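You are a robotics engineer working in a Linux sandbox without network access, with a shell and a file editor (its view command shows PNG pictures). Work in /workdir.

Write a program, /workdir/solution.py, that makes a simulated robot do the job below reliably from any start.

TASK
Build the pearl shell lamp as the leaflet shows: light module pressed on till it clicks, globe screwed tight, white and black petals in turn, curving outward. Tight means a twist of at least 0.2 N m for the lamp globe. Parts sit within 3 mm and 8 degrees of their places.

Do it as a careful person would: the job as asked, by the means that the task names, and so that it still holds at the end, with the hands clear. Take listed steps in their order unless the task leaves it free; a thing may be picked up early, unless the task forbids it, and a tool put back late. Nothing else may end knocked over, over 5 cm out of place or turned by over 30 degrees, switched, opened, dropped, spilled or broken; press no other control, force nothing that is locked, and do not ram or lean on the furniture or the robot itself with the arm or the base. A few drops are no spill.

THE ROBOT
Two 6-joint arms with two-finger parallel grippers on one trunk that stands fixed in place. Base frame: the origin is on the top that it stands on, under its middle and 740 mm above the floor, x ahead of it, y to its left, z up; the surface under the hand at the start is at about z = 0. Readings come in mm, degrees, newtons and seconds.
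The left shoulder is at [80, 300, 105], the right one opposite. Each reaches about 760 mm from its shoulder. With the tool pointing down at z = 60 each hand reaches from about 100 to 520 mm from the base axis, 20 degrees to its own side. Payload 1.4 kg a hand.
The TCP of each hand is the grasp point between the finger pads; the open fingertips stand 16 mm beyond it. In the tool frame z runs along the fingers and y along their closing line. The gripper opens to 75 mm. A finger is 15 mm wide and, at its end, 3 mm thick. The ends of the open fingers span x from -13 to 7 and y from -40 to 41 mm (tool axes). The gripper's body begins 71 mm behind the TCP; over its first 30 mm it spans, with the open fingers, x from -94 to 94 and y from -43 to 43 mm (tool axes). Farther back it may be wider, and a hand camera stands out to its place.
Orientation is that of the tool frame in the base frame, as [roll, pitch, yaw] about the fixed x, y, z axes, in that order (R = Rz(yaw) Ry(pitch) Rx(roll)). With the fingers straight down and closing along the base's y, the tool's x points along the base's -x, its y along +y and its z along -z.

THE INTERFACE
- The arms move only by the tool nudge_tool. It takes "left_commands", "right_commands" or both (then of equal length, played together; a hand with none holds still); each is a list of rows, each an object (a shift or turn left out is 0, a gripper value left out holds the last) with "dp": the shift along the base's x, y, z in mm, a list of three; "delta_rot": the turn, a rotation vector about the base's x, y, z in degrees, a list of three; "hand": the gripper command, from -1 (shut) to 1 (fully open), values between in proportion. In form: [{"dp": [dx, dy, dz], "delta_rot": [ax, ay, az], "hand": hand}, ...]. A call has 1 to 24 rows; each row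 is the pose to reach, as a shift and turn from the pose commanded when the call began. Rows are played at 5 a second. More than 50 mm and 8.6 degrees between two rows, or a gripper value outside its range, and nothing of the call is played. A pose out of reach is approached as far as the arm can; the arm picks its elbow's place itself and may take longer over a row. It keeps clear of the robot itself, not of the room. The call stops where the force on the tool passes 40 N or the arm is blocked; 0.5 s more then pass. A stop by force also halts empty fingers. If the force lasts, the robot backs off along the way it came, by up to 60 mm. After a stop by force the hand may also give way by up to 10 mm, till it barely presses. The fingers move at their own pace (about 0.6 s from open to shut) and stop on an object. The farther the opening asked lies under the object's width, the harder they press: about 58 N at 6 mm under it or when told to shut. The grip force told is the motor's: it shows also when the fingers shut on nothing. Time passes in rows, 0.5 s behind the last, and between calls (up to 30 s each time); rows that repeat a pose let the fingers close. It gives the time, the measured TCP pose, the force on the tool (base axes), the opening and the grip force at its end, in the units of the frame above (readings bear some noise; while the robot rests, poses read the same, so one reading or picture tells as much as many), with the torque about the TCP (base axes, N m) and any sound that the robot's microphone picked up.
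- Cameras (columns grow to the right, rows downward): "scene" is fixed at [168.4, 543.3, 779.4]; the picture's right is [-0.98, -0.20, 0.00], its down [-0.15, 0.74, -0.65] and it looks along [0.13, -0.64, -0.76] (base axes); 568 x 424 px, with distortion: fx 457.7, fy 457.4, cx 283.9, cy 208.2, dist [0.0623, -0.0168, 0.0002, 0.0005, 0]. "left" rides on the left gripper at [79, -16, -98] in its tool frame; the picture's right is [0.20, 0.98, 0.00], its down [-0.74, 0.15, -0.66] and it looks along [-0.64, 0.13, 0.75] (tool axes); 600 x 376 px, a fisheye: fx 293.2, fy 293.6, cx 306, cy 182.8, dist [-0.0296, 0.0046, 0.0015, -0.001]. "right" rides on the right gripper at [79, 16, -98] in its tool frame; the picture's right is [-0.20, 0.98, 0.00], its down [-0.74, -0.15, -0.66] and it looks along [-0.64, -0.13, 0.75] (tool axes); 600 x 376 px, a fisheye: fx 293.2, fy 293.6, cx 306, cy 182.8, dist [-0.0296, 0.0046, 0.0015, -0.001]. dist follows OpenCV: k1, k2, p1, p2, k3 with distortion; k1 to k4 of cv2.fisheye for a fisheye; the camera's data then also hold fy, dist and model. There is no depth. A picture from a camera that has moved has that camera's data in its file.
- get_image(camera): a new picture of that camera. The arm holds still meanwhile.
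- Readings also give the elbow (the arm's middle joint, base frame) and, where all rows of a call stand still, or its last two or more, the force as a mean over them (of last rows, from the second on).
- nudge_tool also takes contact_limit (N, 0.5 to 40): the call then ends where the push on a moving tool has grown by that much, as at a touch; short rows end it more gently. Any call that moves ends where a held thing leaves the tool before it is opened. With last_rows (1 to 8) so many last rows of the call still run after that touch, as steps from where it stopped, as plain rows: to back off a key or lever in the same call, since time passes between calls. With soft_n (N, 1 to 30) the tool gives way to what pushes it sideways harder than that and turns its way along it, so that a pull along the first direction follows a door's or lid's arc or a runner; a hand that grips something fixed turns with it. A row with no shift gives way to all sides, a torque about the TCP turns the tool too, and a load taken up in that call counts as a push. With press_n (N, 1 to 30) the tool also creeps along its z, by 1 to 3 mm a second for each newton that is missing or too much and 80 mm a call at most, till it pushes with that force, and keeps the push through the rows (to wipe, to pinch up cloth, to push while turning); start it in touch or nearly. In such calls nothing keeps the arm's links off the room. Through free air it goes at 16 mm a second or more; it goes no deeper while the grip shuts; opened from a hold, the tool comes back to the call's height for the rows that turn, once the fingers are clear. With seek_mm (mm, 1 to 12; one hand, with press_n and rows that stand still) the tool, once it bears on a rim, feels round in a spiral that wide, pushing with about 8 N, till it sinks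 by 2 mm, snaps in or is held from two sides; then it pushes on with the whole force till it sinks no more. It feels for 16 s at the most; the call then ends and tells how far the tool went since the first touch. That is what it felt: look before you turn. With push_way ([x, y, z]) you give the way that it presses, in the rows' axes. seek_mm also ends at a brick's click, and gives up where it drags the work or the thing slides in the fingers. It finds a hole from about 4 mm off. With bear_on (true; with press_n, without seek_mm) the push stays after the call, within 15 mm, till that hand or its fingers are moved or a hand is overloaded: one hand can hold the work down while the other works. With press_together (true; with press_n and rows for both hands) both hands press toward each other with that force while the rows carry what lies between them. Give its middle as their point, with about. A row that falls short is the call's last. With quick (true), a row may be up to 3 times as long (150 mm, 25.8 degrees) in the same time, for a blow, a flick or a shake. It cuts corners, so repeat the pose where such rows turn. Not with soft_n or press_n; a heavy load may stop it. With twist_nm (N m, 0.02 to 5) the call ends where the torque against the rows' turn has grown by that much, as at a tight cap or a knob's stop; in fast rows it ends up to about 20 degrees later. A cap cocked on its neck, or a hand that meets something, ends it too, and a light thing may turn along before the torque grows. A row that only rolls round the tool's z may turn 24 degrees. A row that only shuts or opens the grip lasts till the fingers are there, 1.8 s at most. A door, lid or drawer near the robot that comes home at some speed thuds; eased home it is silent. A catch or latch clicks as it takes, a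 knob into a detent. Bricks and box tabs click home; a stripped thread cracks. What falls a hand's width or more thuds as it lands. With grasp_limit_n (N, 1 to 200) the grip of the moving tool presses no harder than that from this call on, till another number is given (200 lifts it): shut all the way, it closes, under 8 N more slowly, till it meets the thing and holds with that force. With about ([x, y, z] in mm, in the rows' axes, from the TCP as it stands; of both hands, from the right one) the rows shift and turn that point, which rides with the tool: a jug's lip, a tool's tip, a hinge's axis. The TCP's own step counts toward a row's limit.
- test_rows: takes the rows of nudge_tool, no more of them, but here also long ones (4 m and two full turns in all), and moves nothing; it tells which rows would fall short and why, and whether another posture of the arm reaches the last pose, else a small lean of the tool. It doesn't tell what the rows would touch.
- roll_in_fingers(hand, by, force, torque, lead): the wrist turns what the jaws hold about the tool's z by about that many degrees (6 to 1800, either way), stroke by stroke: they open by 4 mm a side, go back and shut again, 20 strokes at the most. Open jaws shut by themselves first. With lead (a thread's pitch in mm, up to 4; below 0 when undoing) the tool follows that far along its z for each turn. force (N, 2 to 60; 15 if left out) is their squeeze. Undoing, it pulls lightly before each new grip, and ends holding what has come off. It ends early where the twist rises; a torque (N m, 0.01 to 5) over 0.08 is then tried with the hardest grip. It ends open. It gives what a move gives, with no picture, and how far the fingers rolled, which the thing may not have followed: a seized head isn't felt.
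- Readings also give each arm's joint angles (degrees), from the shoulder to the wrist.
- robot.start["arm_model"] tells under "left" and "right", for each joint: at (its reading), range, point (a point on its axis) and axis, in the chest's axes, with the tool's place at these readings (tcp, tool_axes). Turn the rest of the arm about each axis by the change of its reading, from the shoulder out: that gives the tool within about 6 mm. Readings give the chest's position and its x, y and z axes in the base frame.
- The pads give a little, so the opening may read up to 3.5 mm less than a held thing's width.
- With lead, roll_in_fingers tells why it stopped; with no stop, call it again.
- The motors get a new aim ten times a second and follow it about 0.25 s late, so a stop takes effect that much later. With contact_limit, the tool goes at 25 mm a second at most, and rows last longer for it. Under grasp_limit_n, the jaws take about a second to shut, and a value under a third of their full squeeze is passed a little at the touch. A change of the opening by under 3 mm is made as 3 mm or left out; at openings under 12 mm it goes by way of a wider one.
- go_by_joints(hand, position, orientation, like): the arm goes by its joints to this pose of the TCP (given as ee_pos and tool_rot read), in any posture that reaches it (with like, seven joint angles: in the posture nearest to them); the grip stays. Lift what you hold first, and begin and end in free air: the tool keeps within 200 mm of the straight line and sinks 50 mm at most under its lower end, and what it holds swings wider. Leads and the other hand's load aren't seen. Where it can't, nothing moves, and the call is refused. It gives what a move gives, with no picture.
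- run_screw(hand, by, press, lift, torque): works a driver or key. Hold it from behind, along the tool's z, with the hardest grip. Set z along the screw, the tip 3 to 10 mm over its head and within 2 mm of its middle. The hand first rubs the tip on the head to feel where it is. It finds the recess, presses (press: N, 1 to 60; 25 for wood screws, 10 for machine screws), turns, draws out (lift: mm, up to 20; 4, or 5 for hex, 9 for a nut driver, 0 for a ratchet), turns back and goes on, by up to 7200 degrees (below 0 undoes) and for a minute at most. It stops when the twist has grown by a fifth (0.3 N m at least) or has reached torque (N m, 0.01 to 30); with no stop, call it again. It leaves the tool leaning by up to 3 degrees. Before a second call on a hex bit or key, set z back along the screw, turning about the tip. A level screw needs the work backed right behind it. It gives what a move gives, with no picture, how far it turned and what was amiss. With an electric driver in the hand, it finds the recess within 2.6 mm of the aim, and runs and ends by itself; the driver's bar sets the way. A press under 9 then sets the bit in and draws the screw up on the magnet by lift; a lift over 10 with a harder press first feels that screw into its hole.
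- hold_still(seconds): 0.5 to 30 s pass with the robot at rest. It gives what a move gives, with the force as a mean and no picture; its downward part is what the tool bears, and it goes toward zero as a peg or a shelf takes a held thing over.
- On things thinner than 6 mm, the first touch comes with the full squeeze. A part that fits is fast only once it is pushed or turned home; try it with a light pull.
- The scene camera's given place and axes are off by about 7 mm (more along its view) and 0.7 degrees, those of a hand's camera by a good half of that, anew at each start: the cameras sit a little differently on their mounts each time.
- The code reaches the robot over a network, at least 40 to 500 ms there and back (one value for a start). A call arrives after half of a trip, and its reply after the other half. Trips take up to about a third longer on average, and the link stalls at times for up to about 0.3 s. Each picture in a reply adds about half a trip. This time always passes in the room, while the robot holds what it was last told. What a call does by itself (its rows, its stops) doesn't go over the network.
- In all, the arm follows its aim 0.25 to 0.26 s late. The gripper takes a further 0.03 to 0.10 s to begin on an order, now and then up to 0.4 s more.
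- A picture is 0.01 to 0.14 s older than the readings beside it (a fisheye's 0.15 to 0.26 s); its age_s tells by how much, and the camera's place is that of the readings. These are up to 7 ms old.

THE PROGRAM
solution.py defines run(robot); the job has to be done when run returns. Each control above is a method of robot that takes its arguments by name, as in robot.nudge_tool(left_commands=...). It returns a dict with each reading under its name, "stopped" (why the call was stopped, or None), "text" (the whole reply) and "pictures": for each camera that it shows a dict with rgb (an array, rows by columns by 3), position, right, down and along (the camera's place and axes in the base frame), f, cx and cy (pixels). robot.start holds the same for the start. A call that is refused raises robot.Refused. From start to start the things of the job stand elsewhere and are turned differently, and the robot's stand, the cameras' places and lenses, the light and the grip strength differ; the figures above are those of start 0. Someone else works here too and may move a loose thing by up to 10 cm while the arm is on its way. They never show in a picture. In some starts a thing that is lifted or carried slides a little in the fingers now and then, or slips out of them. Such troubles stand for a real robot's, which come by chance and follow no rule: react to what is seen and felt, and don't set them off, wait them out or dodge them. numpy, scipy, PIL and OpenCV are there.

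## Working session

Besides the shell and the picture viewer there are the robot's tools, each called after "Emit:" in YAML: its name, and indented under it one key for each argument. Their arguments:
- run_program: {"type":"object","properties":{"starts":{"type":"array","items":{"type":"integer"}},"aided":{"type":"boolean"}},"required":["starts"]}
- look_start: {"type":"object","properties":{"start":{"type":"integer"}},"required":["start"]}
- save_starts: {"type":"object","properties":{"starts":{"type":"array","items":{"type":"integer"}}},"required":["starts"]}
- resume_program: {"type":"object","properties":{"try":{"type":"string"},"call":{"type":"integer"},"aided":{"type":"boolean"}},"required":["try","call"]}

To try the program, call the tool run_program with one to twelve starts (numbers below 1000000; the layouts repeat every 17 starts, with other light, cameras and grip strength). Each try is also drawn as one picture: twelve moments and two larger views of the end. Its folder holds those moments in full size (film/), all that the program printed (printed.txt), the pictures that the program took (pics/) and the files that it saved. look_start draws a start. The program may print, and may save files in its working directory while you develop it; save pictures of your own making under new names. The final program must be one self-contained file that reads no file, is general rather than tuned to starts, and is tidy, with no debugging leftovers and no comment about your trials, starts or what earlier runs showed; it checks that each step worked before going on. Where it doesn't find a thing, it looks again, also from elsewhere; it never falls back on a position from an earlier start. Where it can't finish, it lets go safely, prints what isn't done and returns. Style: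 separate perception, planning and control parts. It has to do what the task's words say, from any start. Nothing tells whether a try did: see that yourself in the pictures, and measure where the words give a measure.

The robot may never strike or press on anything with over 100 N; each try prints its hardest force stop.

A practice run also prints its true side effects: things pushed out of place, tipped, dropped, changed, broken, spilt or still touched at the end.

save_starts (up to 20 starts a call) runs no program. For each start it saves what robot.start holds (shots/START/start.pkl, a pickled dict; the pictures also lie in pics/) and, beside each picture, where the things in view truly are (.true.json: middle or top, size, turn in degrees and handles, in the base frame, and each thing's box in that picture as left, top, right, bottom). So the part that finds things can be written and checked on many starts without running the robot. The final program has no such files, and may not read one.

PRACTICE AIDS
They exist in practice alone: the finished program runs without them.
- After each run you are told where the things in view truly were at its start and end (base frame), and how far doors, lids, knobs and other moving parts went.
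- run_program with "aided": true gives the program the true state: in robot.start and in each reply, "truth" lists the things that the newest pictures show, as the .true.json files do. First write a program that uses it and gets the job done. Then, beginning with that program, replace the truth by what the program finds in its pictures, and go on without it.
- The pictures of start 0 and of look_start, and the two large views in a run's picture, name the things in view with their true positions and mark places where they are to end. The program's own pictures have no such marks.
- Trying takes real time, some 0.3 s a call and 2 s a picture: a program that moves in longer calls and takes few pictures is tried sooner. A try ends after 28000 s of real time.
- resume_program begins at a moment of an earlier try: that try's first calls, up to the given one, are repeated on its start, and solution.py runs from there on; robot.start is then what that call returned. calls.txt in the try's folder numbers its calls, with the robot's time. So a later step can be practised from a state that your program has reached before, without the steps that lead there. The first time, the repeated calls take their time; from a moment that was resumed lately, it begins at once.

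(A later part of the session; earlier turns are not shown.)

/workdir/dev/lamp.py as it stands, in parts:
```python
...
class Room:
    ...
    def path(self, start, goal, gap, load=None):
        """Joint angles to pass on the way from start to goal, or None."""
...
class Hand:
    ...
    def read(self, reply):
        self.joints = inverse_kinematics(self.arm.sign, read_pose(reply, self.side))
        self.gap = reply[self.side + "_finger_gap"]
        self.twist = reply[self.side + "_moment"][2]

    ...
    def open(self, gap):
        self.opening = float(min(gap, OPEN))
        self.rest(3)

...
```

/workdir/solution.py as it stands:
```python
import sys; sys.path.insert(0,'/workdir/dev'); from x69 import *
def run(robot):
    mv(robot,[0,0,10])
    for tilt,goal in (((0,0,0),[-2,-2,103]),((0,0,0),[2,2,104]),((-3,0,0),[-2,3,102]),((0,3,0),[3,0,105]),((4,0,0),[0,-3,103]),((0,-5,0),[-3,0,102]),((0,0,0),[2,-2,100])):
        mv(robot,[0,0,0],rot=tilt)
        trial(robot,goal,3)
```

Emit:
resume_program:
  try: "065_start504"
  call: 151
  aided: true

```text
start 504: the program ran to its end; ended at 358 s after 99 calls; force stops 0; side effects: lamp globe is still touched; picture: runs/074_start504/film.png
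truly, at the start (base frame, mm): lamp base middle [190.0, 104.0, 31.0], turned 73.0 degrees; lamp battery middle [287.0, 531.0, 20.0], turned -104.0 degrees; white shell petal middle [247.0, 336.0, 10.0], turned 151.0 degrees; white shell petal middle [144.0, 367.0, 10.0], turned 174.0 degrees; white shell petal middle [386.0, 194.0, 10.0], turned 12.0 degrees; black shell petal middle [223.0, -112.0, 10.0], turned -176.0 degrees; black shell petal middle [428.0, -178.0, 10.0], turned -13.0 degrees; black shell petal middle [312.0, -147.0, 10.0], turned 43.0 degrees; light module middle [427.0, 304.0, 12.0], turned 167.0 degrees; lamp globe middle [491.0, 52.0, 29.0], turned -3.0 degrees; leaflet middle [610.0, 394.0, 133.0], turned -102.0 degrees; polished half shell middle [610.0, -300.0, 6.0], turned -20.0 degrees; polished half shell middle [670.0, -150.0, 6.0], turned -90.0 degrees
truly, at the end (base frame, mm): lamp base middle [190.0, 104.0, 31.0], turned 73.0 degrees; white shell petal middle [247.0, 336.0, 10.0], turned 151.0 degrees; white shell petal middle [144.0, 367.0, 10.0], turned 174.0 degrees; white shell petal middle [386.0, 194.0, 10.0], turned 12.0 degrees; black shell petal middle [223.0, -112.0, 10.0], turned -176.0 degrees; black shell petal middle [428.0, -178.0, 10.0], turned -13.0 degrees; black shell petal middle [312.0, -147.0, 10.0], turned 43.0 degrees; lamp globe middle [191.0, 104.0, 101.0], turned -177.0 degrees; leaflet middle [610.0, 394.0, 133.0], turned -102.0 degrees
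goal [-2, -2, 103] at [ -2.  -2. 104.] 2 F [0.98, 2.21, -0.34] -> [ 0.  0. 92.] 0 base [0. 0. 0.] hand [-0.1  0.   0.1]
goal [2, 2, 104] at [  1.   2. 105.] 1 F [-1.02, -1.61, -0.03] -> [ 0.  0. 92.] 0 base [0. 0. 0.] hand [ 0.6  1.4 -0.1]
goal [-2, 3, 102] at [ -2.   3. 102.] 2 F [-1.79, -8.15, -4.01] -> [ 0.  0. 92.] 0 base [0. 0. 0.] hand [0.  0.3 0.3]
goal [3, 0, 105] at [  3.   0. 105.] 3 F [-3.0, -6.62, -3.9] -> [ 0.  0. 92.] 0 base [0. 0. 0.] hand [-0.1  0.1  0.9]
goal [0, -3, 103] at [  0.  -3. 103.] 4 F [2.36, 7.26, 1.25] -> [ 0.  0. 92.] 0 base [0. 0. 0.] hand [-0.4  0.2  0. ]
goal [-3, 0, 102] at [ -3.   0. 103.] 4 F [2.66, 7.1, 1.0] -> [ 0.  0. 92.] 0 base [0. 0. 0.] hand [ 0.1 -0.1 -0.5]
goal [2, -2, 100] at [  2.  -1. 101.] 1 F [0.87, 3.88, -0.16] -> [ 0.  0. 92.] 0 base [0. 0. 0.] hand [ 0.2 -0.2  0.3]
```

```bash
cd /workdir; cp dev/lamp.py versions/075.py; cp dev/lamp.py solution.py; python3 -c "import ast;ast.parse(open('solution.py').read())"; wc -l solution.py
```

```text
2796 solution.py
```

Emit:
run_program:
  starts: [512,513,514,515,516,517,518,519,520,521,522,523]
  aided: false

```text
start 512: the program ran to its end; ended at 5850 s after 3646 calls; force stops 0; side effects: none; picture: runs/075_start512/film.png
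truly, at the start (base frame, mm): lamp base middle [170.0, -78.0, 31.0], turned 109.0 degrees; lamp battery middle [288.0, 86.0, 20.0], turned -152.0 degrees; white shell petal middle [157.0, 103.0, 10.0], turned -142.0 degrees; white shell petal middle [420.0, 133.0, 15.0], turned -103.0 degrees; white shell petal middle [431.0, 244.0, 10.0], turned -157.0 degrees; black shell petal middle [363.0, -466.0, 16.0], turned 180.0 degrees; black shell petal middle [213.0, -324.0, 10.0], turned 155.0 degrees; black shell petal middle [482.0, -205.0, 10.0], turned 71.0 degrees; light module middle [411.0, -174.0, 12.0], turned 37.0 degrees; lamp globe middle [341.0, -69.0, 29.0], turned 88.0 degrees; leaflet middle [597.0, 82.0, 133.0], turned -86.0 degrees; polished half shell middle [670.0, -450.0, 6.0], turned -90.0 degrees; polished half shell middle [610.0, -600.0, 6.0], turned -20.0 degrees
truly, at the end (base frame, mm): lamp base middle [186.0, -138.0, 31.0], turned 92.0 degrees; lamp battery middle [185.0, -85.0, 60.0], turned 157.0 degrees; white shell petal middle [157.0, 103.0, 10.0], turned -142.0 degrees; white shell petal middle [420.0, 133.0, 15.0], turned -103.0 degrees; white shell petal middle [431.0, 244.0, 10.0], turned -157.0 degrees; black shell petal middle [363.0, -466.0, 16.0], turned 180.0 degrees; black shell petal middle [213.0, -324.0, 10.0], turned 155.0 degrees; black shell petal middle [482.0, -205.0, 10.0], turned 71.0 degrees; light module middle [177.0, -142.0, 74.0], turned 78.0 degrees; lamp globe middle [341.0, -69.0, 29.0], turned 88.0 degrees
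Trying again: the lamp had to be looked for.
Trying again: the module is not in its seat.
Trying again: the module is nowhere to be seen.
Trying again: the module is nowhere to be seen.
Trying again: the module is nowhere to be seen.
Trying again: the module is nowhere to be seen.
Trying again: the module is nowhere to be seen.
Trying again: the module is nowhere to be seen.
Trying again: the module is nowhere to be seen.
Trying again: the module is nowhere to be seen.
Trying again: the module is nowhere to be seen.
Trying again: the module is nowhere to be seen.
Trying again: the module is nowhere to be seen.
Trying again: the module is nowhere to be seen.
Trying again: the module is nowhere to be seen.
Trying again: the module is nowhere to be seen.
Trying again: the module is nowhere to be seen.
Trying again: the module is nowhere to be seen.
Trying again: the module is nowhere to be seen.
Trying again: the module is nowhere to be seen.
Trying again: the module is nowhere to be seen.
Trying again: the module is nowhere to be seen.
Trying again: the module is nowhere to be seen.
Trying again: the module is nowhere to be seen.
Trying again: the module is nowhere to be seen.
Trying again: the module is nowhere to be seen.
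Trying again: the module is nowhere to be seen.
Trying again: the module is nowhere to be seen.
Trying again: the module is nowhere to be seen.
Trying again: the module is nowhere to be seen.
Trying again: the module is nowhere to be seen.
Trying again: the module is nowhere to be seen.
Trying again: the module is nowhere to be seen.
Trying again: the module is nowhere to be seen.
Trying again: the module is nowhere to be seen.
Trying again: the module is nowhere to be seen.
Trying again: the module is nowhere to be seen.
Not done: fitting the module, pressing the module on, fitting the globe, screwing the globe tight, fitting white petal 1, fitting white petal 2, fitting white petal 3, fitting black petal 1, fitting black petal 2, fitting black petal 3, looking the lamp over

start 513: the program ran to its end; ended at 1802 s after 898 calls; force stops 0; side effects: none; picture: runs/075_start513/film.png
truly, at the start (base frame, mm): lamp base middle [376.0, -18.0, 31.0], turned 4.0 degrees; lamp battery middle [275.0, 309.0, 20.0], turned -56.0 degrees; white shell petal middle [173.0, 113.0, 10.0], turned 23.0 degrees; white shell petal middle [325.0, 158.0, 10.0], turned 136.0 degrees; white shell petal middle [448.0, 161.0, 10.0], turned -171.0 degrees; black shell petal middle [547.0, -194.0, 10.0], turned -87.0 degrees; black shell petal middle [208.0, -101.0, 10.0], turned -85.0 degrees; black shell petal middle [93.0, -99.0, 10.0], turned 96.0 degrees; light module middle [565.0, -113.0, 12.0], turned -103.0 degrees; lamp globe middle [241.0, -251.0, 29.0], turned -159.0 degrees; leaflet middle [634.0, 198.0, 133.0], turned -83.0 degrees; polished half shell middle [670.0, -350.0, 6.0], turned -90.0 degrees; polished half shell middle [610.0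, -500.0, 6.0], turned -20.0 degrees
truly, at the end (base frame, mm): lamp base middle [376.0, -18.0, 31.0], turned 4.0 degrees; white shell petal middle [409.0, 50.0, 74.0], turned -26.0 degrees; white shell petal middle [418.0, -80.0, 74.0], turned -146.0 degrees; white shell petal middle [301.0, -24.0, 74.0], turned 94.0 degrees; black shell petal middle [451.0, -13.0, 74.0], turned -86.0 degrees; black shell petal middle [344.0, -86.0, 74.0], turned 154.0 degrees; black shell petal middle [334.0, 44.0, 74.0], turned 34.0 degrees; lamp globe middle [376.0, -18.0, 83.0], turned -163.0 degrees
Trying again: the white petal has not gone in well.
Trying again: the right arm stopped: out of reach, approached as far as the arm can: row 5 (row 5: the arm would meet the robot's body.
Trying again: the left arm stopped: out of reach, approached as far as the arm can: row 1 (row 1: the arm would meet the other arm.
Trying again: no free way for the right arm.
The lamp is built.

start 514: the program ran to its end; ended at 1542 s after 873 calls; force stops 0; side effects: none; picture: runs/075_start514/film.png
truly, at the start (base frame, mm): lamp base middle [219.0, 35.0, 31.0], turned -147.0 degrees; lamp battery middle [149.0, -132.0, 20.0], turned -44.0 degrees; white shell petal middle [410.0, 43.0, 10.0], turned -35.0 degrees; white shell petal middle [449.0, 167.0, 10.0], turned 162.0 degrees; white shell petal middle [246.0, 231.0, 10.0], turned -136.0 degrees; black shell petal middle [169.0, -312.0, 10.0], turned 80.0 degrees; black shell petal middle [501.0, -415.0, 10.0], turned 6.0 degrees; black shell petal middle [414.0, -318.0, 16.0], turned -97.0 degrees; light module middle [427.0, -249.0, 12.0], turned -85.0 degrees; lamp globe middle [416.0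, -69.0, 29.0], turned 8.0 degrees; leaflet middle [616.0, -19.0, 133.0], turned -89.0 degrees; polished half shell middle [670.0, -500.0, 6.0], turned -90.0 degrees; polished half shell middle [610.0, -650.0, 6.0], turned -20.0 degrees
truly, at the end (base frame, mm): lamp base middle [219.0, 35.0, 31.0], turned -147.0 degrees; white shell petal middle [215.0, 110.0, 74.0], turned 3.0 degrees; white shell petal middle [156.0, -6.0, 74.0], turned 123.0 degrees; white shell petal middle [286.0, 1.0, 74.0], turned -117.0 degrees; black shell petal middle [152.0, 69.0, 74.0], turned 63.0 degrees; black shell petal middle [283.0, 76.0, 74.0], turned -57.0 degrees; black shell petal middle [224.0, -40.0, 74.0], turned -177.0 degrees; lamp globe middle [219.0, 35.0, 83.0], turned -179.0 degrees
Trying again: the battery has not gone in well.
Trying again: the right arm stopped: out of reach, approached as far as the arm can: row 7 (row 7: the arm would meet the other arm.
Trying again: the left arm stopped: out of reach, approached as far as the arm can: row 12 (row 12: the arm would meet the other arm.
The lamp is built.

start 515: the program ran to its end; ended at 1930 s after 1008 calls; force stops 0; side effects: none; picture: runs/075_start515/film.png
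truly, at the start (base frame, mm): lamp base middle [395.0, 28.0, 31.0], turned 164.0 degrees; lamp battery middle [205.0, -175.0, 20.0], turned 8.0 degrees; white shell petal middle [110.0, 117.0, 10.0], turned 10.0 degrees; white shell petal middle [449.0, 348.0, 10.0], turned 13.0 degrees; white shell petal middle [267.0, 262.0, 10.0], turned -133.0 degrees; black shell petal middle [115.0, -77.0, 10.0], turned -102.0 degrees; black shell petal middle [216.0, -21.0, 10.0], turned -32.0 degrees; black shell petal middle [494.0, -252.0, 10.0], turned 79.0 degrees; light module middle [139.0, 56.0, 12.0], turned 95.0 degrees; lamp globe middle [318.0, -346.0, 29.0], turned -73.0 degrees; polished half shell middle [670.0, -350.0, 6.0], turned -90.0 degrees; leaflet middle [664.0, 128.0, 133.0], turned -90.0 degrees; polished half shell middle [610.0, -500.0, 6.0], turned -20.0 degrees
truly, at the end (base frame, mm): lamp base middle [395.0, 28.0, 31.0], turned 164.0 degrees; white shell petal middle [377.0, 101.0, 74.0], turned 14.0 degrees; white shell petal middle [468.0, 7.0, 74.0], turned -106.0 degrees; white shell petal middle [341.0, -24.0, 74.0], turned 134.0 degrees; black shell petal middle [414.0, -45.0, 74.0], turned -166.0 degrees; black shell petal middle [323.0, 49.0, 74.0], turned 74.0 degrees; black shell petal middle [450.0, 80.0, 74.0], turned -46.0 degrees; lamp globe middle [395.0, 28.0, 83.0], turned -11.0 degrees
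Trying again: the right arm stopped: stopped in row 8 (right hand): the held thing left the tool; the commanded pose is now the measured one.
Trying again: the right arm stopped: out of reach, approached as far as the arm can: row 3 (row 3: the arm would meet the robot's body.
Trying again: the right arm stopped: out of reach, approached as far as the arm can: row 4 (row 4: the arm would meet the robot's body.
Trying again: the right arm stopped: out of reach, approached as far as the arm can: row 3 (row 3: the arm would meet the robot's body.
Trying again: the right arm stopped: out of reach, approached as far as the arm can: row 1 (row 1: the arm would meet the other arm.
Trying again: the black petal has not gone in well.
Trying again: the black petal has not gone in well.
Trying again: the black petal has not gone in well.
The lamp is built.

start 516: the program ran to its end; ended at 1299 s after 768 calls; force stops 0; side effects: none; picture: runs/075_start516/film.png
truly, at the start (base frame, mm): lamp base middle [417.0, 17.0, 31.0], turned -11.0 degrees; lamp battery middle [496.0, 235.0, 20.0], turned -177.0 degrees; white shell petal middle [272.0, 51.0, 10.0], turned 145.0 degrees; white shell petal middle [280.0, 396.0, 10.0], turned 78.0 degrees; white shell petal middle [115.0, -17.0, 10.0], turned -120.0 degrees; black shell petal middle [351.0, -267.0, 16.0], turned 96.0 degrees; black shell petal middle [313.0, -446.0, 10.0], turned 14.0 degrees; black shell petal middle [296.0, -278.0, 10.0], turned -48.0 degrees; light module middle [72.0, -132.0, 12.0], turned 130.0 degrees; lamp globe middle [231.0, -76.0, 29.0], turned 98.0 degrees; leaflet middle [650.0, 80.0, 133.0], turned -95.0 degrees; polished half shell middle [670.0, -450.0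, 6.0], turned -90.0 degrees; polished half shell middle [610.0, -600.0, 6.0], turned -20.0 degrees
truly, at the end (base frame, mm): lamp base middle [417.0, 17.0, 31.0], turned -11.0 degrees; white shell petal middle [491.0, 2.0, 74.0], turned -101.0 degrees; white shell petal middle [368.0, -40.0, 74.0], turned 139.0 degrees; white shell petal middle [393.0, 88.0, 74.0], turned 19.0 degrees; black shell petal middle [467.0, 74.0, 74.0], turned -41.0 degrees; black shell petal middle [343.0, 31.0, 74.0], turned 79.0 degrees; black shell petal middle [442.0, -54.0, 74.0], turned -161.0 degrees; lamp globe middle [417.0, 17.0, 83.0], turned -111.0 degrees
The lamp is built.

start 517: the program ran to its end; ended at 1576 s after 737 calls; force stops 0; side effects: none; picture: runs/075_start517/film.png
truly, at the start (base frame, mm): lamp base middle [160.0, 23.0, 31.0], turned -81.0 degrees; lamp battery middle [504.0, -32.0, 20.0], turned 177.0 degrees; white shell petal middle [466.0, 162.0, 10.0], turned 104.0 degrees; white shell petal middle [462.0, 302.0, 10.0], turned 4.0 degrees; white shell petal middle [337.0, -2.0, 10.0], turned 28.0 degrees; black shell petal middle [322.0, -127.0, 10.0], turned -170.0 degrees; black shell petal middle [433.0, -186.0, 10.0], turned -121.0 degrees; black shell petal middle [515.0, -443.0, 10.0], turned 92.0 degrees; light module middle [321.0, 120.0, 12.0], turned -67.0 degrees; lamp globe middle [479.0, 51.0, 29.0], turned 112.0 degrees; leaflet middle [658.0, 116.0, 133.0], turned -86.0 degrees; polished half shell middle [670.0, -400.0, 6.0], turned -90.0 degrees; polished half shell middle [610.0, -550.0, 6.0], turned -20.0 degrees
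truly, at the end (base frame, mm): lamp base middle [160.0, 23.0, 31.0], turned -81.0 degrees; white shell petal middle [102.0, -24.0, 74.0], turned 129.0 degrees; white shell petal middle [230.0, -5.0, 74.0], turned -111.0 degrees; white shell petal middle [148.0, 98.0, 74.0], turned 9.0 degrees; black shell petal middle [172.0, -51.0, 74.0], turned -171.0 degrees; black shell petal middle [219.0, 71.0, 74.0], turned -51.0 degrees; black shell petal middle [90.0, 50.0, 74.0], turned 69.0 degrees; lamp globe middle [160.0, 23.0, 83.0], turned 168.0 degrees
Trying again: the right arm stopped: out of reach, approached as far as the arm can: row 1 (row 1: the arm would meet the other arm.
The lamp is built.

start 518: the program ran to its end; ended at 1672 s after 920 calls; force stops 0; side effects: none; picture: runs/075_start518/film.png
truly, at the start (base frame, mm): lamp base middle [390.0, 248.0, 31.0], turned 105.0 degrees; lamp battery middle [147.0, 341.0, 20.0], turned 97.0 degrees; white shell petal middle [182.0, 490.0, 10.0], turned -16.0 degrees; white shell petal middle [352.0, 467.0, 16.0], turned -73.0 degrees; white shell petal middle [326.0, 391.0, 10.0], turned -93.0 degrees; black shell petal middle [480.0, -91.0, 10.0], turned -46.0 degrees; black shell petal middle [453.0, 40.0, 10.0], turned 47.0 degrees; black shell petal middle [255.0, -27.0, 10.0], turned -33.0 degrees; light module middle [77.0, 84.0, 12.0], turned 75.0 degrees; lamp globe middle [191.0, 158.0, 29.0], turned -133.0 degrees; leaflet middle [616.0, 333.0, 133.0], turned -89.0 degrees; polished half shell middle [610.0, -300.0, 6.0], turned -20.0 degrees; polished half shell middle [670.0, -150.0, 6.0], turned -90.0 degrees
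truly, at the end (base frame, mm): lamp base middle [390.0, 249.0, 31.0], turned 105.0 degrees; white shell petal middle [407.0, 175.0, 75.0], turned -166.0 degrees; white shell petal middle [318.0, 268.0, 74.0], turned 75.0 degrees; white shell petal middle [444.0, 301.0, 74.0], turned -45.0 degrees; black shell petal middle [371.0, 321.0, 74.0], turned 15.0 degrees; black shell petal middle [463.0, 229.0, 74.0], turned -105.0 degrees; black shell petal middle [337.0, 195.0, 74.0], turned 135.0 degrees; lamp globe middle [390.0, 249.0, 83.0], turned 81.0 degrees
Trying again: the black petal has not gone in well.
Trying again: the black petal has not gone in well.
The lamp is built.

start 519: the program ran to its end; ended at 1332 s after 848 calls; force stops 1, the hardest at 48 N; side effects: none; picture: runs/075_start519/film.png
truly, at the start (base frame, mm): lamp base middle [379.0, 136.0, 31.0], turned 166.0 degrees; lamp battery middle [180.0, -17.0, 20.0], turned -173.0 degrees; white shell petal middle [297.0, 377.0, 10.0], turned -23.0 degrees; white shell petal middle [405.0, 559.0, 10.0], turned 109.0 degrees; white shell petal middle [164.0, 97.0, 10.0], turned 79.0 degrees; black shell petal middle [298.0, -55.0, 2.0], turned 157.0 degrees; black shell petal middle [366.0, -303.0, 10.0], turned -91.0 degrees; black shell petal middle [473.0, -88.0, 10.0], turned -4.0 degrees; light module middle [466.0, 316.0, 12.0], turned -121.0 degrees; lamp globe middle [238.0, -136.0, 29.0], turned 158.0 degrees; leaflet middle [636.0, 368.0, 133.0], turned -83.0 degrees; polished half shell middle [610.0, -400.0, 6.0], turned -20.0 degrees; polished half shell middle [670.0, -250.0, 6.0], turned -90.0 degrees
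truly, at the end (base frame, mm): lamp base middle [380.0, 136.0, 31.0], turned 166.0 degrees; white shell petal middle [401.0, 64.0, 74.0], turned -164.0 degrees; white shell petal middle [307.0, 154.0, 74.0], turned 76.0 degrees; white shell petal middle [431.0, 191.0, 74.0], turned -44.0 degrees; black shell petal middle [453.0, 119.0, 74.0], turned -104.0 degrees; black shell petal middle [327.0, 82.0, 74.0], turned 136.0 degrees; black shell petal middle [358.0, 209.0, 74.0], turned 16.0 degrees; lamp globe middle [380.0, 136.0, 83.0], turned -107.0 degrees
Trying again: the white petal has not gone in well.
Trying again: the left arm stopped: stopped in row 7 (left hand): the force on the tool passed its limit at 48 N (the readings are from after the stop); the commanded pose is now the measured one.
The lamp is built.

start 520: the program ran to its end; ended at 1261 s after 710 calls; force stops 0; side effects: none; picture: runs/075_start520/film.png
truly, at the start (base frame, mm): lamp base middle [328.0, -203.0, 31.0], turned -44.0 degrees; lamp battery middle [257.0, 53.0, 20.0], turned -17.0 degrees; white shell petal middle [159.0, -10.0, 10.0], turned 96.0 degrees; white shell petal middle [466.0, 45.0, 10.0], turned -125.0 degrees; white shell petal middle [126.0, -189.0, 10.0], turned 172.0 degrees; black shell petal middle [247.0, -626.0, 10.0], turned -33.0 degrees; black shell petal middle [485.0, -548.0, 10.0], turned 172.0 degrees; black shell petal middle [285.0, -497.0, 10.0], turned 157.0 degrees; light module middle [425.0, -379.0, 12.0], turned -98.0 degrees; lamp globe middle [124.0, -497.0, 29.0], turned -174.0 degrees; leaflet middle [632.0, -185.0, 133.0], turned -90.0 degrees
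truly, at the end (base frame, mm): lamp base middle [329.0, -204.0, 31.0], turned -44.0 degrees; white shell petal middle [274.0, -152.0, 74.0], turned 46.0 degrees; white shell petal middle [310.0, -277.0, 74.0], turned 166.0 degrees; white shell petal middle [401.0, -183.0, 74.0], turned -74.0 degrees; black shell petal middle [347.0, -131.0, 74.0], turned -14.0 degrees; black shell petal middle [383.0, -256.0, 74.0], turned -134.0 degrees; black shell petal middle [256.0, -225.0, 74.0], turned 106.0 degrees; lamp globe middle [329.0, -204.0, 83.0], turned 33.0 degrees
The lamp is built.

start 521: the program ran to its end; ended at 1327 s after 688 calls; force stops 0; side effects: none; picture: runs/075_start521/film.png
truly, at the start (base frame, mm): lamp base middle [190.0, 104.0, 31.0], turned 73.0 degrees; lamp battery middle [287.0, 531.0, 20.0], turned -104.0 degrees; white shell petal middle [247.0, 336.0, 10.0], turned 151.0 degrees; white shell petal middle [144.0, 367.0, 10.0], turned 174.0 degrees; white shell petal middle [386.0, 194.0, 10.0], turned 12.0 degrees; black shell petal middle [428.0, -178.0, 10.0], turned -13.0 degrees; black shell petal middle [312.0, -147.0, 10.0], turned 43.0 degrees; light module middle [427.0, 304.0, 12.0], turned 167.0 degrees; lamp globe middle [491.0, 52.0, 29.0], turned -3.0 degrees; leaflet middle [610.0, 394.0, 133.0], turned -102.0 degrees; polished half shell middle [610.0, -300.0, 6.0], turned -20.0 degrees; polished half shell middle [670.0, -150.0, 6.0], turned -90.0 degrees
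truly, at the end (base frame, mm): lamp base middle [190.0, 104.0, 31.0], turned 73.0 degrees; white shell petal middle [139.0, 159.0, 74.0], turned 43.0 degrees; white shell petal middle [168.0, 32.0, 74.0], turned 163.0 degrees; white shell petal middle [264.0, 121.0, 74.0], turned -77.0 degrees; black shell petal middle [241.0, 49.0, 74.0], turned -137.0 degrees; black shell petal middle [213.0, 176.0, 74.0], turned -17.0 degrees; black shell petal middle [117.0, 88.0, 74.0], turned 103.0 degrees; lamp globe middle [190.0, 104.0, 83.0], turned -160.0 degrees; leaflet middle [610.0, 394.0, 133.0], turned -102.0 degrees
The lamp is built.

start 522: the program ran to its end; ended at 1474 s after 765 calls; force stops 0; side effects: none; picture: runs/075_start522/film.png
truly, at the start (base frame, mm): lamp base middle [356.0, -13.0, 31.0], turned -98.0 degrees; lamp battery middle [102.0, -37.0, 20.0], turned -146.0 degrees; white shell petal middle [173.0, 154.0, 10.0], turned -19.0 degrees; white shell petal middle [310.0, 109.0, 10.0], turned 108.0 degrees; white shell petal middle [250.0, 195.0, 10.0], turned -109.0 degrees; black shell petal middle [185.0, 1.0, 10.0], turned -147.0 degrees; black shell petal middle [253.0, -302.0, 10.0], turned 46.0 degrees; black shell petal middle [285.0, -196.0, 10.0], turned 85.0 degrees; light module middle [470.0, -200.0, 12.0], turned -144.0 degrees; lamp globe middle [179.0, -152.0, 29.0], turned -74.0 degrees; leaflet middle [602.0, 113.0, 133.0], turned -94.0 degrees; polished half shell middle [670.0, -400.0, 6.0], turned -90.0 degrees; polished half shell middle [610.0, -550.0, 6.0], turned -20.0 degrees
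truly, at the end (base frame, mm): lamp base middle [356.0, -13.0, 31.0], turned -98.0 degrees; white shell petal middle [297.0, 33.0, 74.0], turned 52.0 degrees; white shell petal middle [426.0, 15.0, 74.0], turned -68.0 degrees; white shell petal middle [345.0, -88.0, 74.0], turned 172.0 degrees; black shell petal middle [415.0, -59.0, 74.0], turned -128.0 degrees; black shell petal middle [366.0, 61.0, 74.0], turned -8.0 degrees; black shell petal middle [286.0, -42.0, 74.0], turned 112.0 degrees; lamp globe middle [356.0, -13.0, 83.0], turned 147.0 degrees
Trying again: the right arm stopped: stopped in row 4 (right hand): the held thing left the tool; the commanded pose is now the measured one.
Trying again: the right arm stopped: stopped in row 4 (right hand): the held thing left the tool; the commanded pose is now the measured one.
The lamp is built.

start 523: the program ran to its end; ended at 1538 s after 860 calls; force stops 0; side effects: none; picture: runs/075_start523/film.png
truly, at the start (base frame, mm): lamp base middle [305.0, 54.0, 31.0], turned 174.0 degrees; lamp battery middle [284.0, 215.0, 20.0], turned 153.0 degrees; white shell petal middle [224.0, 383.0, 10.0], turned -22.0 degrees; white shell petal middle [424.0, 452.0, 10.0], turned -48.0 degrees; white shell petal middle [402.0, 309.0, 10.0], turned 171.0 degrees; black shell petal middle [461.0, -212.0, 10.0], turned 29.0 degrees; black shell petal middle [319.0, -314.0, 10.0], turned -163.0 degrees; black shell petal middle [317.0, -126.0, 10.0], turned -12.0 degrees; light module middle [199.0, -139.0, 12.0], turned 4.0 degrees; lamp globe middle [127.0, 92.0, 29.0], turned 127.0 degrees; leaflet middle [632.0, 174.0, 133.0], turned -86.0 degrees; polished half shell middle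 [670.0, -350.0, 6.0], turned -90.0 degrees; polished half shell middle [610.0, -500.0, 6.0], turned -20.0 degrees
truly, at the end (base frame, mm): lamp base middle [306.0, 54.0, 31.0], turned 174.0 degrees; white shell petal middle [275.0, 123.0, 74.0], turned 24.0 degrees; white shell petal middle [261.0, -6.0, 74.0], turned 144.0 degrees; white shell petal middle [380.0, 46.0, 74.0], turned -96.0 degrees; black shell petal middle [350.0, 115.0, 74.0], turned -36.0 degrees; black shell petal middle [231.0, 62.0, 74.0], turned 84.0 degrees; black shell petal middle [336.0, -14.0, 74.0], turned -156.0 degrees; lamp globe middle [306.0, 54.0, 83.0], turned 138.0 degrees
Trying again: the right arm stopped: out of reach, approached as far as the arm can: row 7 (row 7: the arm would meet the other arm.
Trying again: the right arm stopped: out of reach, approached as far as the arm can: row 7 (row 7: the arm would meet the other arm.
Trying again: the black petal has not gone in well.
The lamp is built.
```

```bash
cd /workdir; ls runs/075_start512; ls runs/075_start512/pics | wc -l; sed -n 1,175p runs/075_start512/calls.txt | awk '{printf "%s:%s%s ", $1, $2, ($4=="get_image"?"P":"")}'; echo; ls runs/075_start512/pics | grep png | head -50 | tr '\n' ' '; cat dev/rp.py
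```

```text
calls.txt
film
film.png
pics
printed.txt
solution.py
2166
1:3.2 2:3.4P 3:5.1 4:5.2P 5:6.9 6:7.0P 7:9.7 8:9.8P 9:11.5 10:11.6P 11:13.5 12:13.6P 13:16.7 14:16.8P 15:19.3 16:19.4P 17:22.4 18:22.5P 19:25.6 20:25.7P 21:29.1 22:32.8 23:32.9P 24:34.6 25:34.7P 26:36.4 27:36.5P 28:39.0 29:39.1P 30:40.8 31:40.9P 32:42.8 33:42.9P 34:46.0 35:46.1P 36:48.6 37:48.7P 38:51.6 39:51.7P 40:54.8 41:55.0P 42:58.0 43:82.2 44:83.6 45:83.8P 46:85.9 47:87.3 48:89.4 49:90.4 50:92.3 51:93.3 52:94.8 53:96.2 54:98.4 55:100.7 56:101.8 57:101.9P 58:107.5 59:108.9 60:109.1P 61:111.2 62:112.6 63:114.7 64:115.7 65:117.3 66:118.3 67:119.8 68:121.2 69:123.4 70:125.7 71:126.7 72:126.8P 73:131.5 74:132.9 75:133.1P 76:135.0 77:135.1P 78:137.6 79:140.0 80:141.1 81:143.3 82:143.4P 83:145.9 84:146.9 85:148.3 86:148.5P 87:150.0 88:151.4 89:153.5 90:154.9 91:156.5 92:158.2 93:159.8 94:162.2 95:164.1 96:165.9 97:167.3 98:168.8 99:171.2 100:171.3P 101:174.9 102:176.4 103:176.5P 104:178.4 105:179.8 106:180.0P 107:182.7 108:185.1 109:186.1 110:188.4 111:188.5P 112:189.9 113:192.3 114:193.3 115:194.7 116:194.9P 117:196.0 118:199.2 119:200.2 120:200.4P 121:201.5 122:205.0 123:206.4 124:206.6P 125:208.5 126:210.3 127:211.7 128:214.0 129:218.8 130:222.0 131:223.4 132:223.5P 133:225.6 134:227.0 135:227.1P 136:229.6 137:232.0 138:233.1 139:235.3 140:235.4P 141:237.8 142:238.8 143:240.2 144:240.3P 145:242.0 146:243.4 147:245.5 148:246.9 149:248.5 150:250.2 151:251.8 152:253.4 153:255.1 154:256.7 155:258.9 156:260.8 157:262.6 158:264.0 159:265.7 160:267.1 161:268.5 162:270.8 163:270.9P 164:273.7 165:274.7 166:274.8P 167:278.6 168:279.6 169:279.7P 170:283.2 171:286.4 172:289.9 173:293.3 174:294.3 175:294.6P 
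000_left.png 000_right.png 000_scene.png 002_left.png 005_left.png 007_left.png 009_left.png 012_left.png 014_left.png 017_left.png 019_left.png 022_left.png 024_left.png 028_right.png 031_right.png 033_right.png 035_right.png 038_right.png 040_right.png 043_right.png 045_right.png 048_right.png 050_right.png 056_right.png 071_right.png 075_right.png 089_right.png 093_right.png 095_right.png 1002_left.png 1005_left.png 1008_left.png 1011_left.png 1014_left.png 1017_left.png 101_right.png 1020_left.png 1026_right.png 1029_right.png 1034_right.png 1038_left.png 1041_left.png 1045_left.png 1049_right.png 1052_right.png 1055_right.png 1058_right.png 1061_right.png 1064_right.png 1067_right.png """rp.py: rebuilds the survey of a self-contained run from its pics (needs save_starts of that start). job,pic=load('057_start302')"""
from ev import *
def load(run):
    d=f'/workdir/runs/{run}'; n=run.split('start')[1]; start=pickle.load(open(f'/workdir/shots/{n}/start.pkl','rb'))
    F=sorted((int(os.path.basename(f).split('_')[0]),f) for f in glob.glob(d+'/pics/*.png') if not os.path.basename(f).startswith('000'))
    def raw(f):
        p=json.load(open(f[:-4]+'.json')); p['rgb']=cv2.imread(f)[...,::-1].copy(); return p
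    class Fake:
        Refused=ValueError; k=0
        def get_image(s,camera): s.k+=1; return {'pictures':{camera:raw(F[s.k-1][1])}}
        def nudge_tool(s,**k): return {**start,'stopped':None,'text':''}
    R=Fake(); R.start=start; c=f'{d}/job.pkl'
    if os.path.exists(c): job=pickle.load(open(c,'rb'))
    else: job=Job(R); job.survey(); pickle.dump(strip(job),open(c,'wb'))
    def pic(k,gap=75):
        f=dict(F)[k]; p=raw(f); v=View(job.world.arms['left' if 'left' in f else 'right'],p,gap); v.raw=p['rgb']; v.mask_fingers(); v.even_light(); return v
    return job,pic
```

View /workdir/runs/075_start512/film.png

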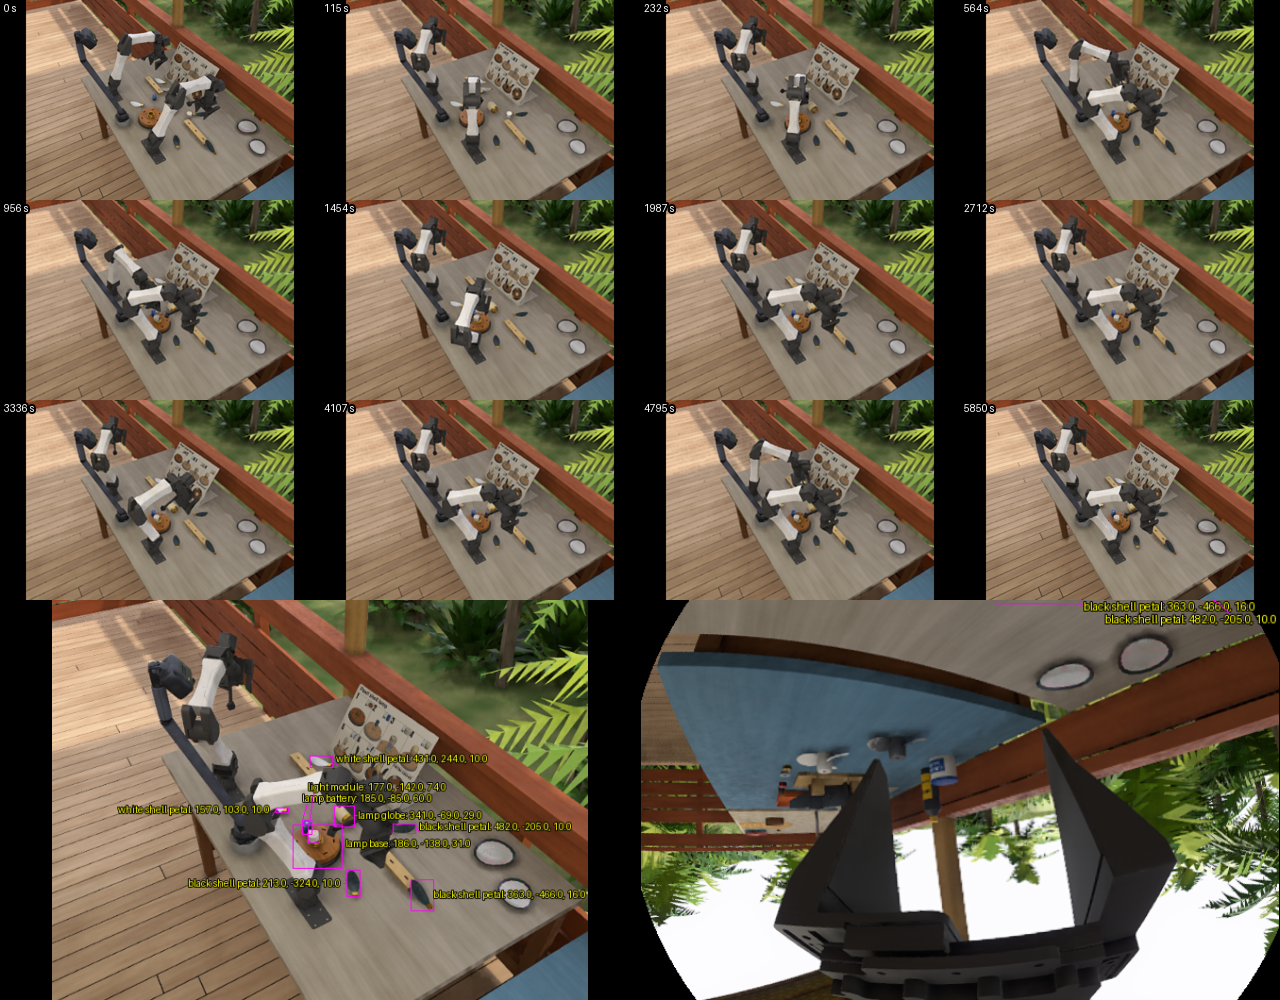

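```bash
cd /workdir; ls runs/075_start512/pics | grep png | sort -n | sed -n 24,48p | tr '\n' ' '; python3 - <<'E'
import cv2,glob,os,numpy as np
F=sorted((int(os.path.basename(f).split('_')[0]),f) for f in glob.glob('runs/075_start512/pics/*.png'))
F=[x for x in F if x[0]>50][:20]
T=[]
for n,f in F:
    im=cv2.resize(cv2.imread(f),(400,251)); cv2.putText(im,os.path.basename(f)[:-4],(4,16),0,.55,(0,255,255),2); T.append(im)
cv2.imwrite('view/a.png',np.vstack([np.hstack(T[i:i+4]) for i in range(0,20,4)]))
E
```

```text
056_right.png 071_right.png 075_right.png 089_right.png 093_right.png 095_right.png 101_right.png 106_right.png 122_right.png 126_right.png 129_right.png 135_right.png 140_right.png 145_right.png 150_right.png 159_right.png 162_right.png 168_right.png 172_right.png 193_right.png 197_right.png 200_right.png 207_left.png 211_left.png 217_right.png 
```

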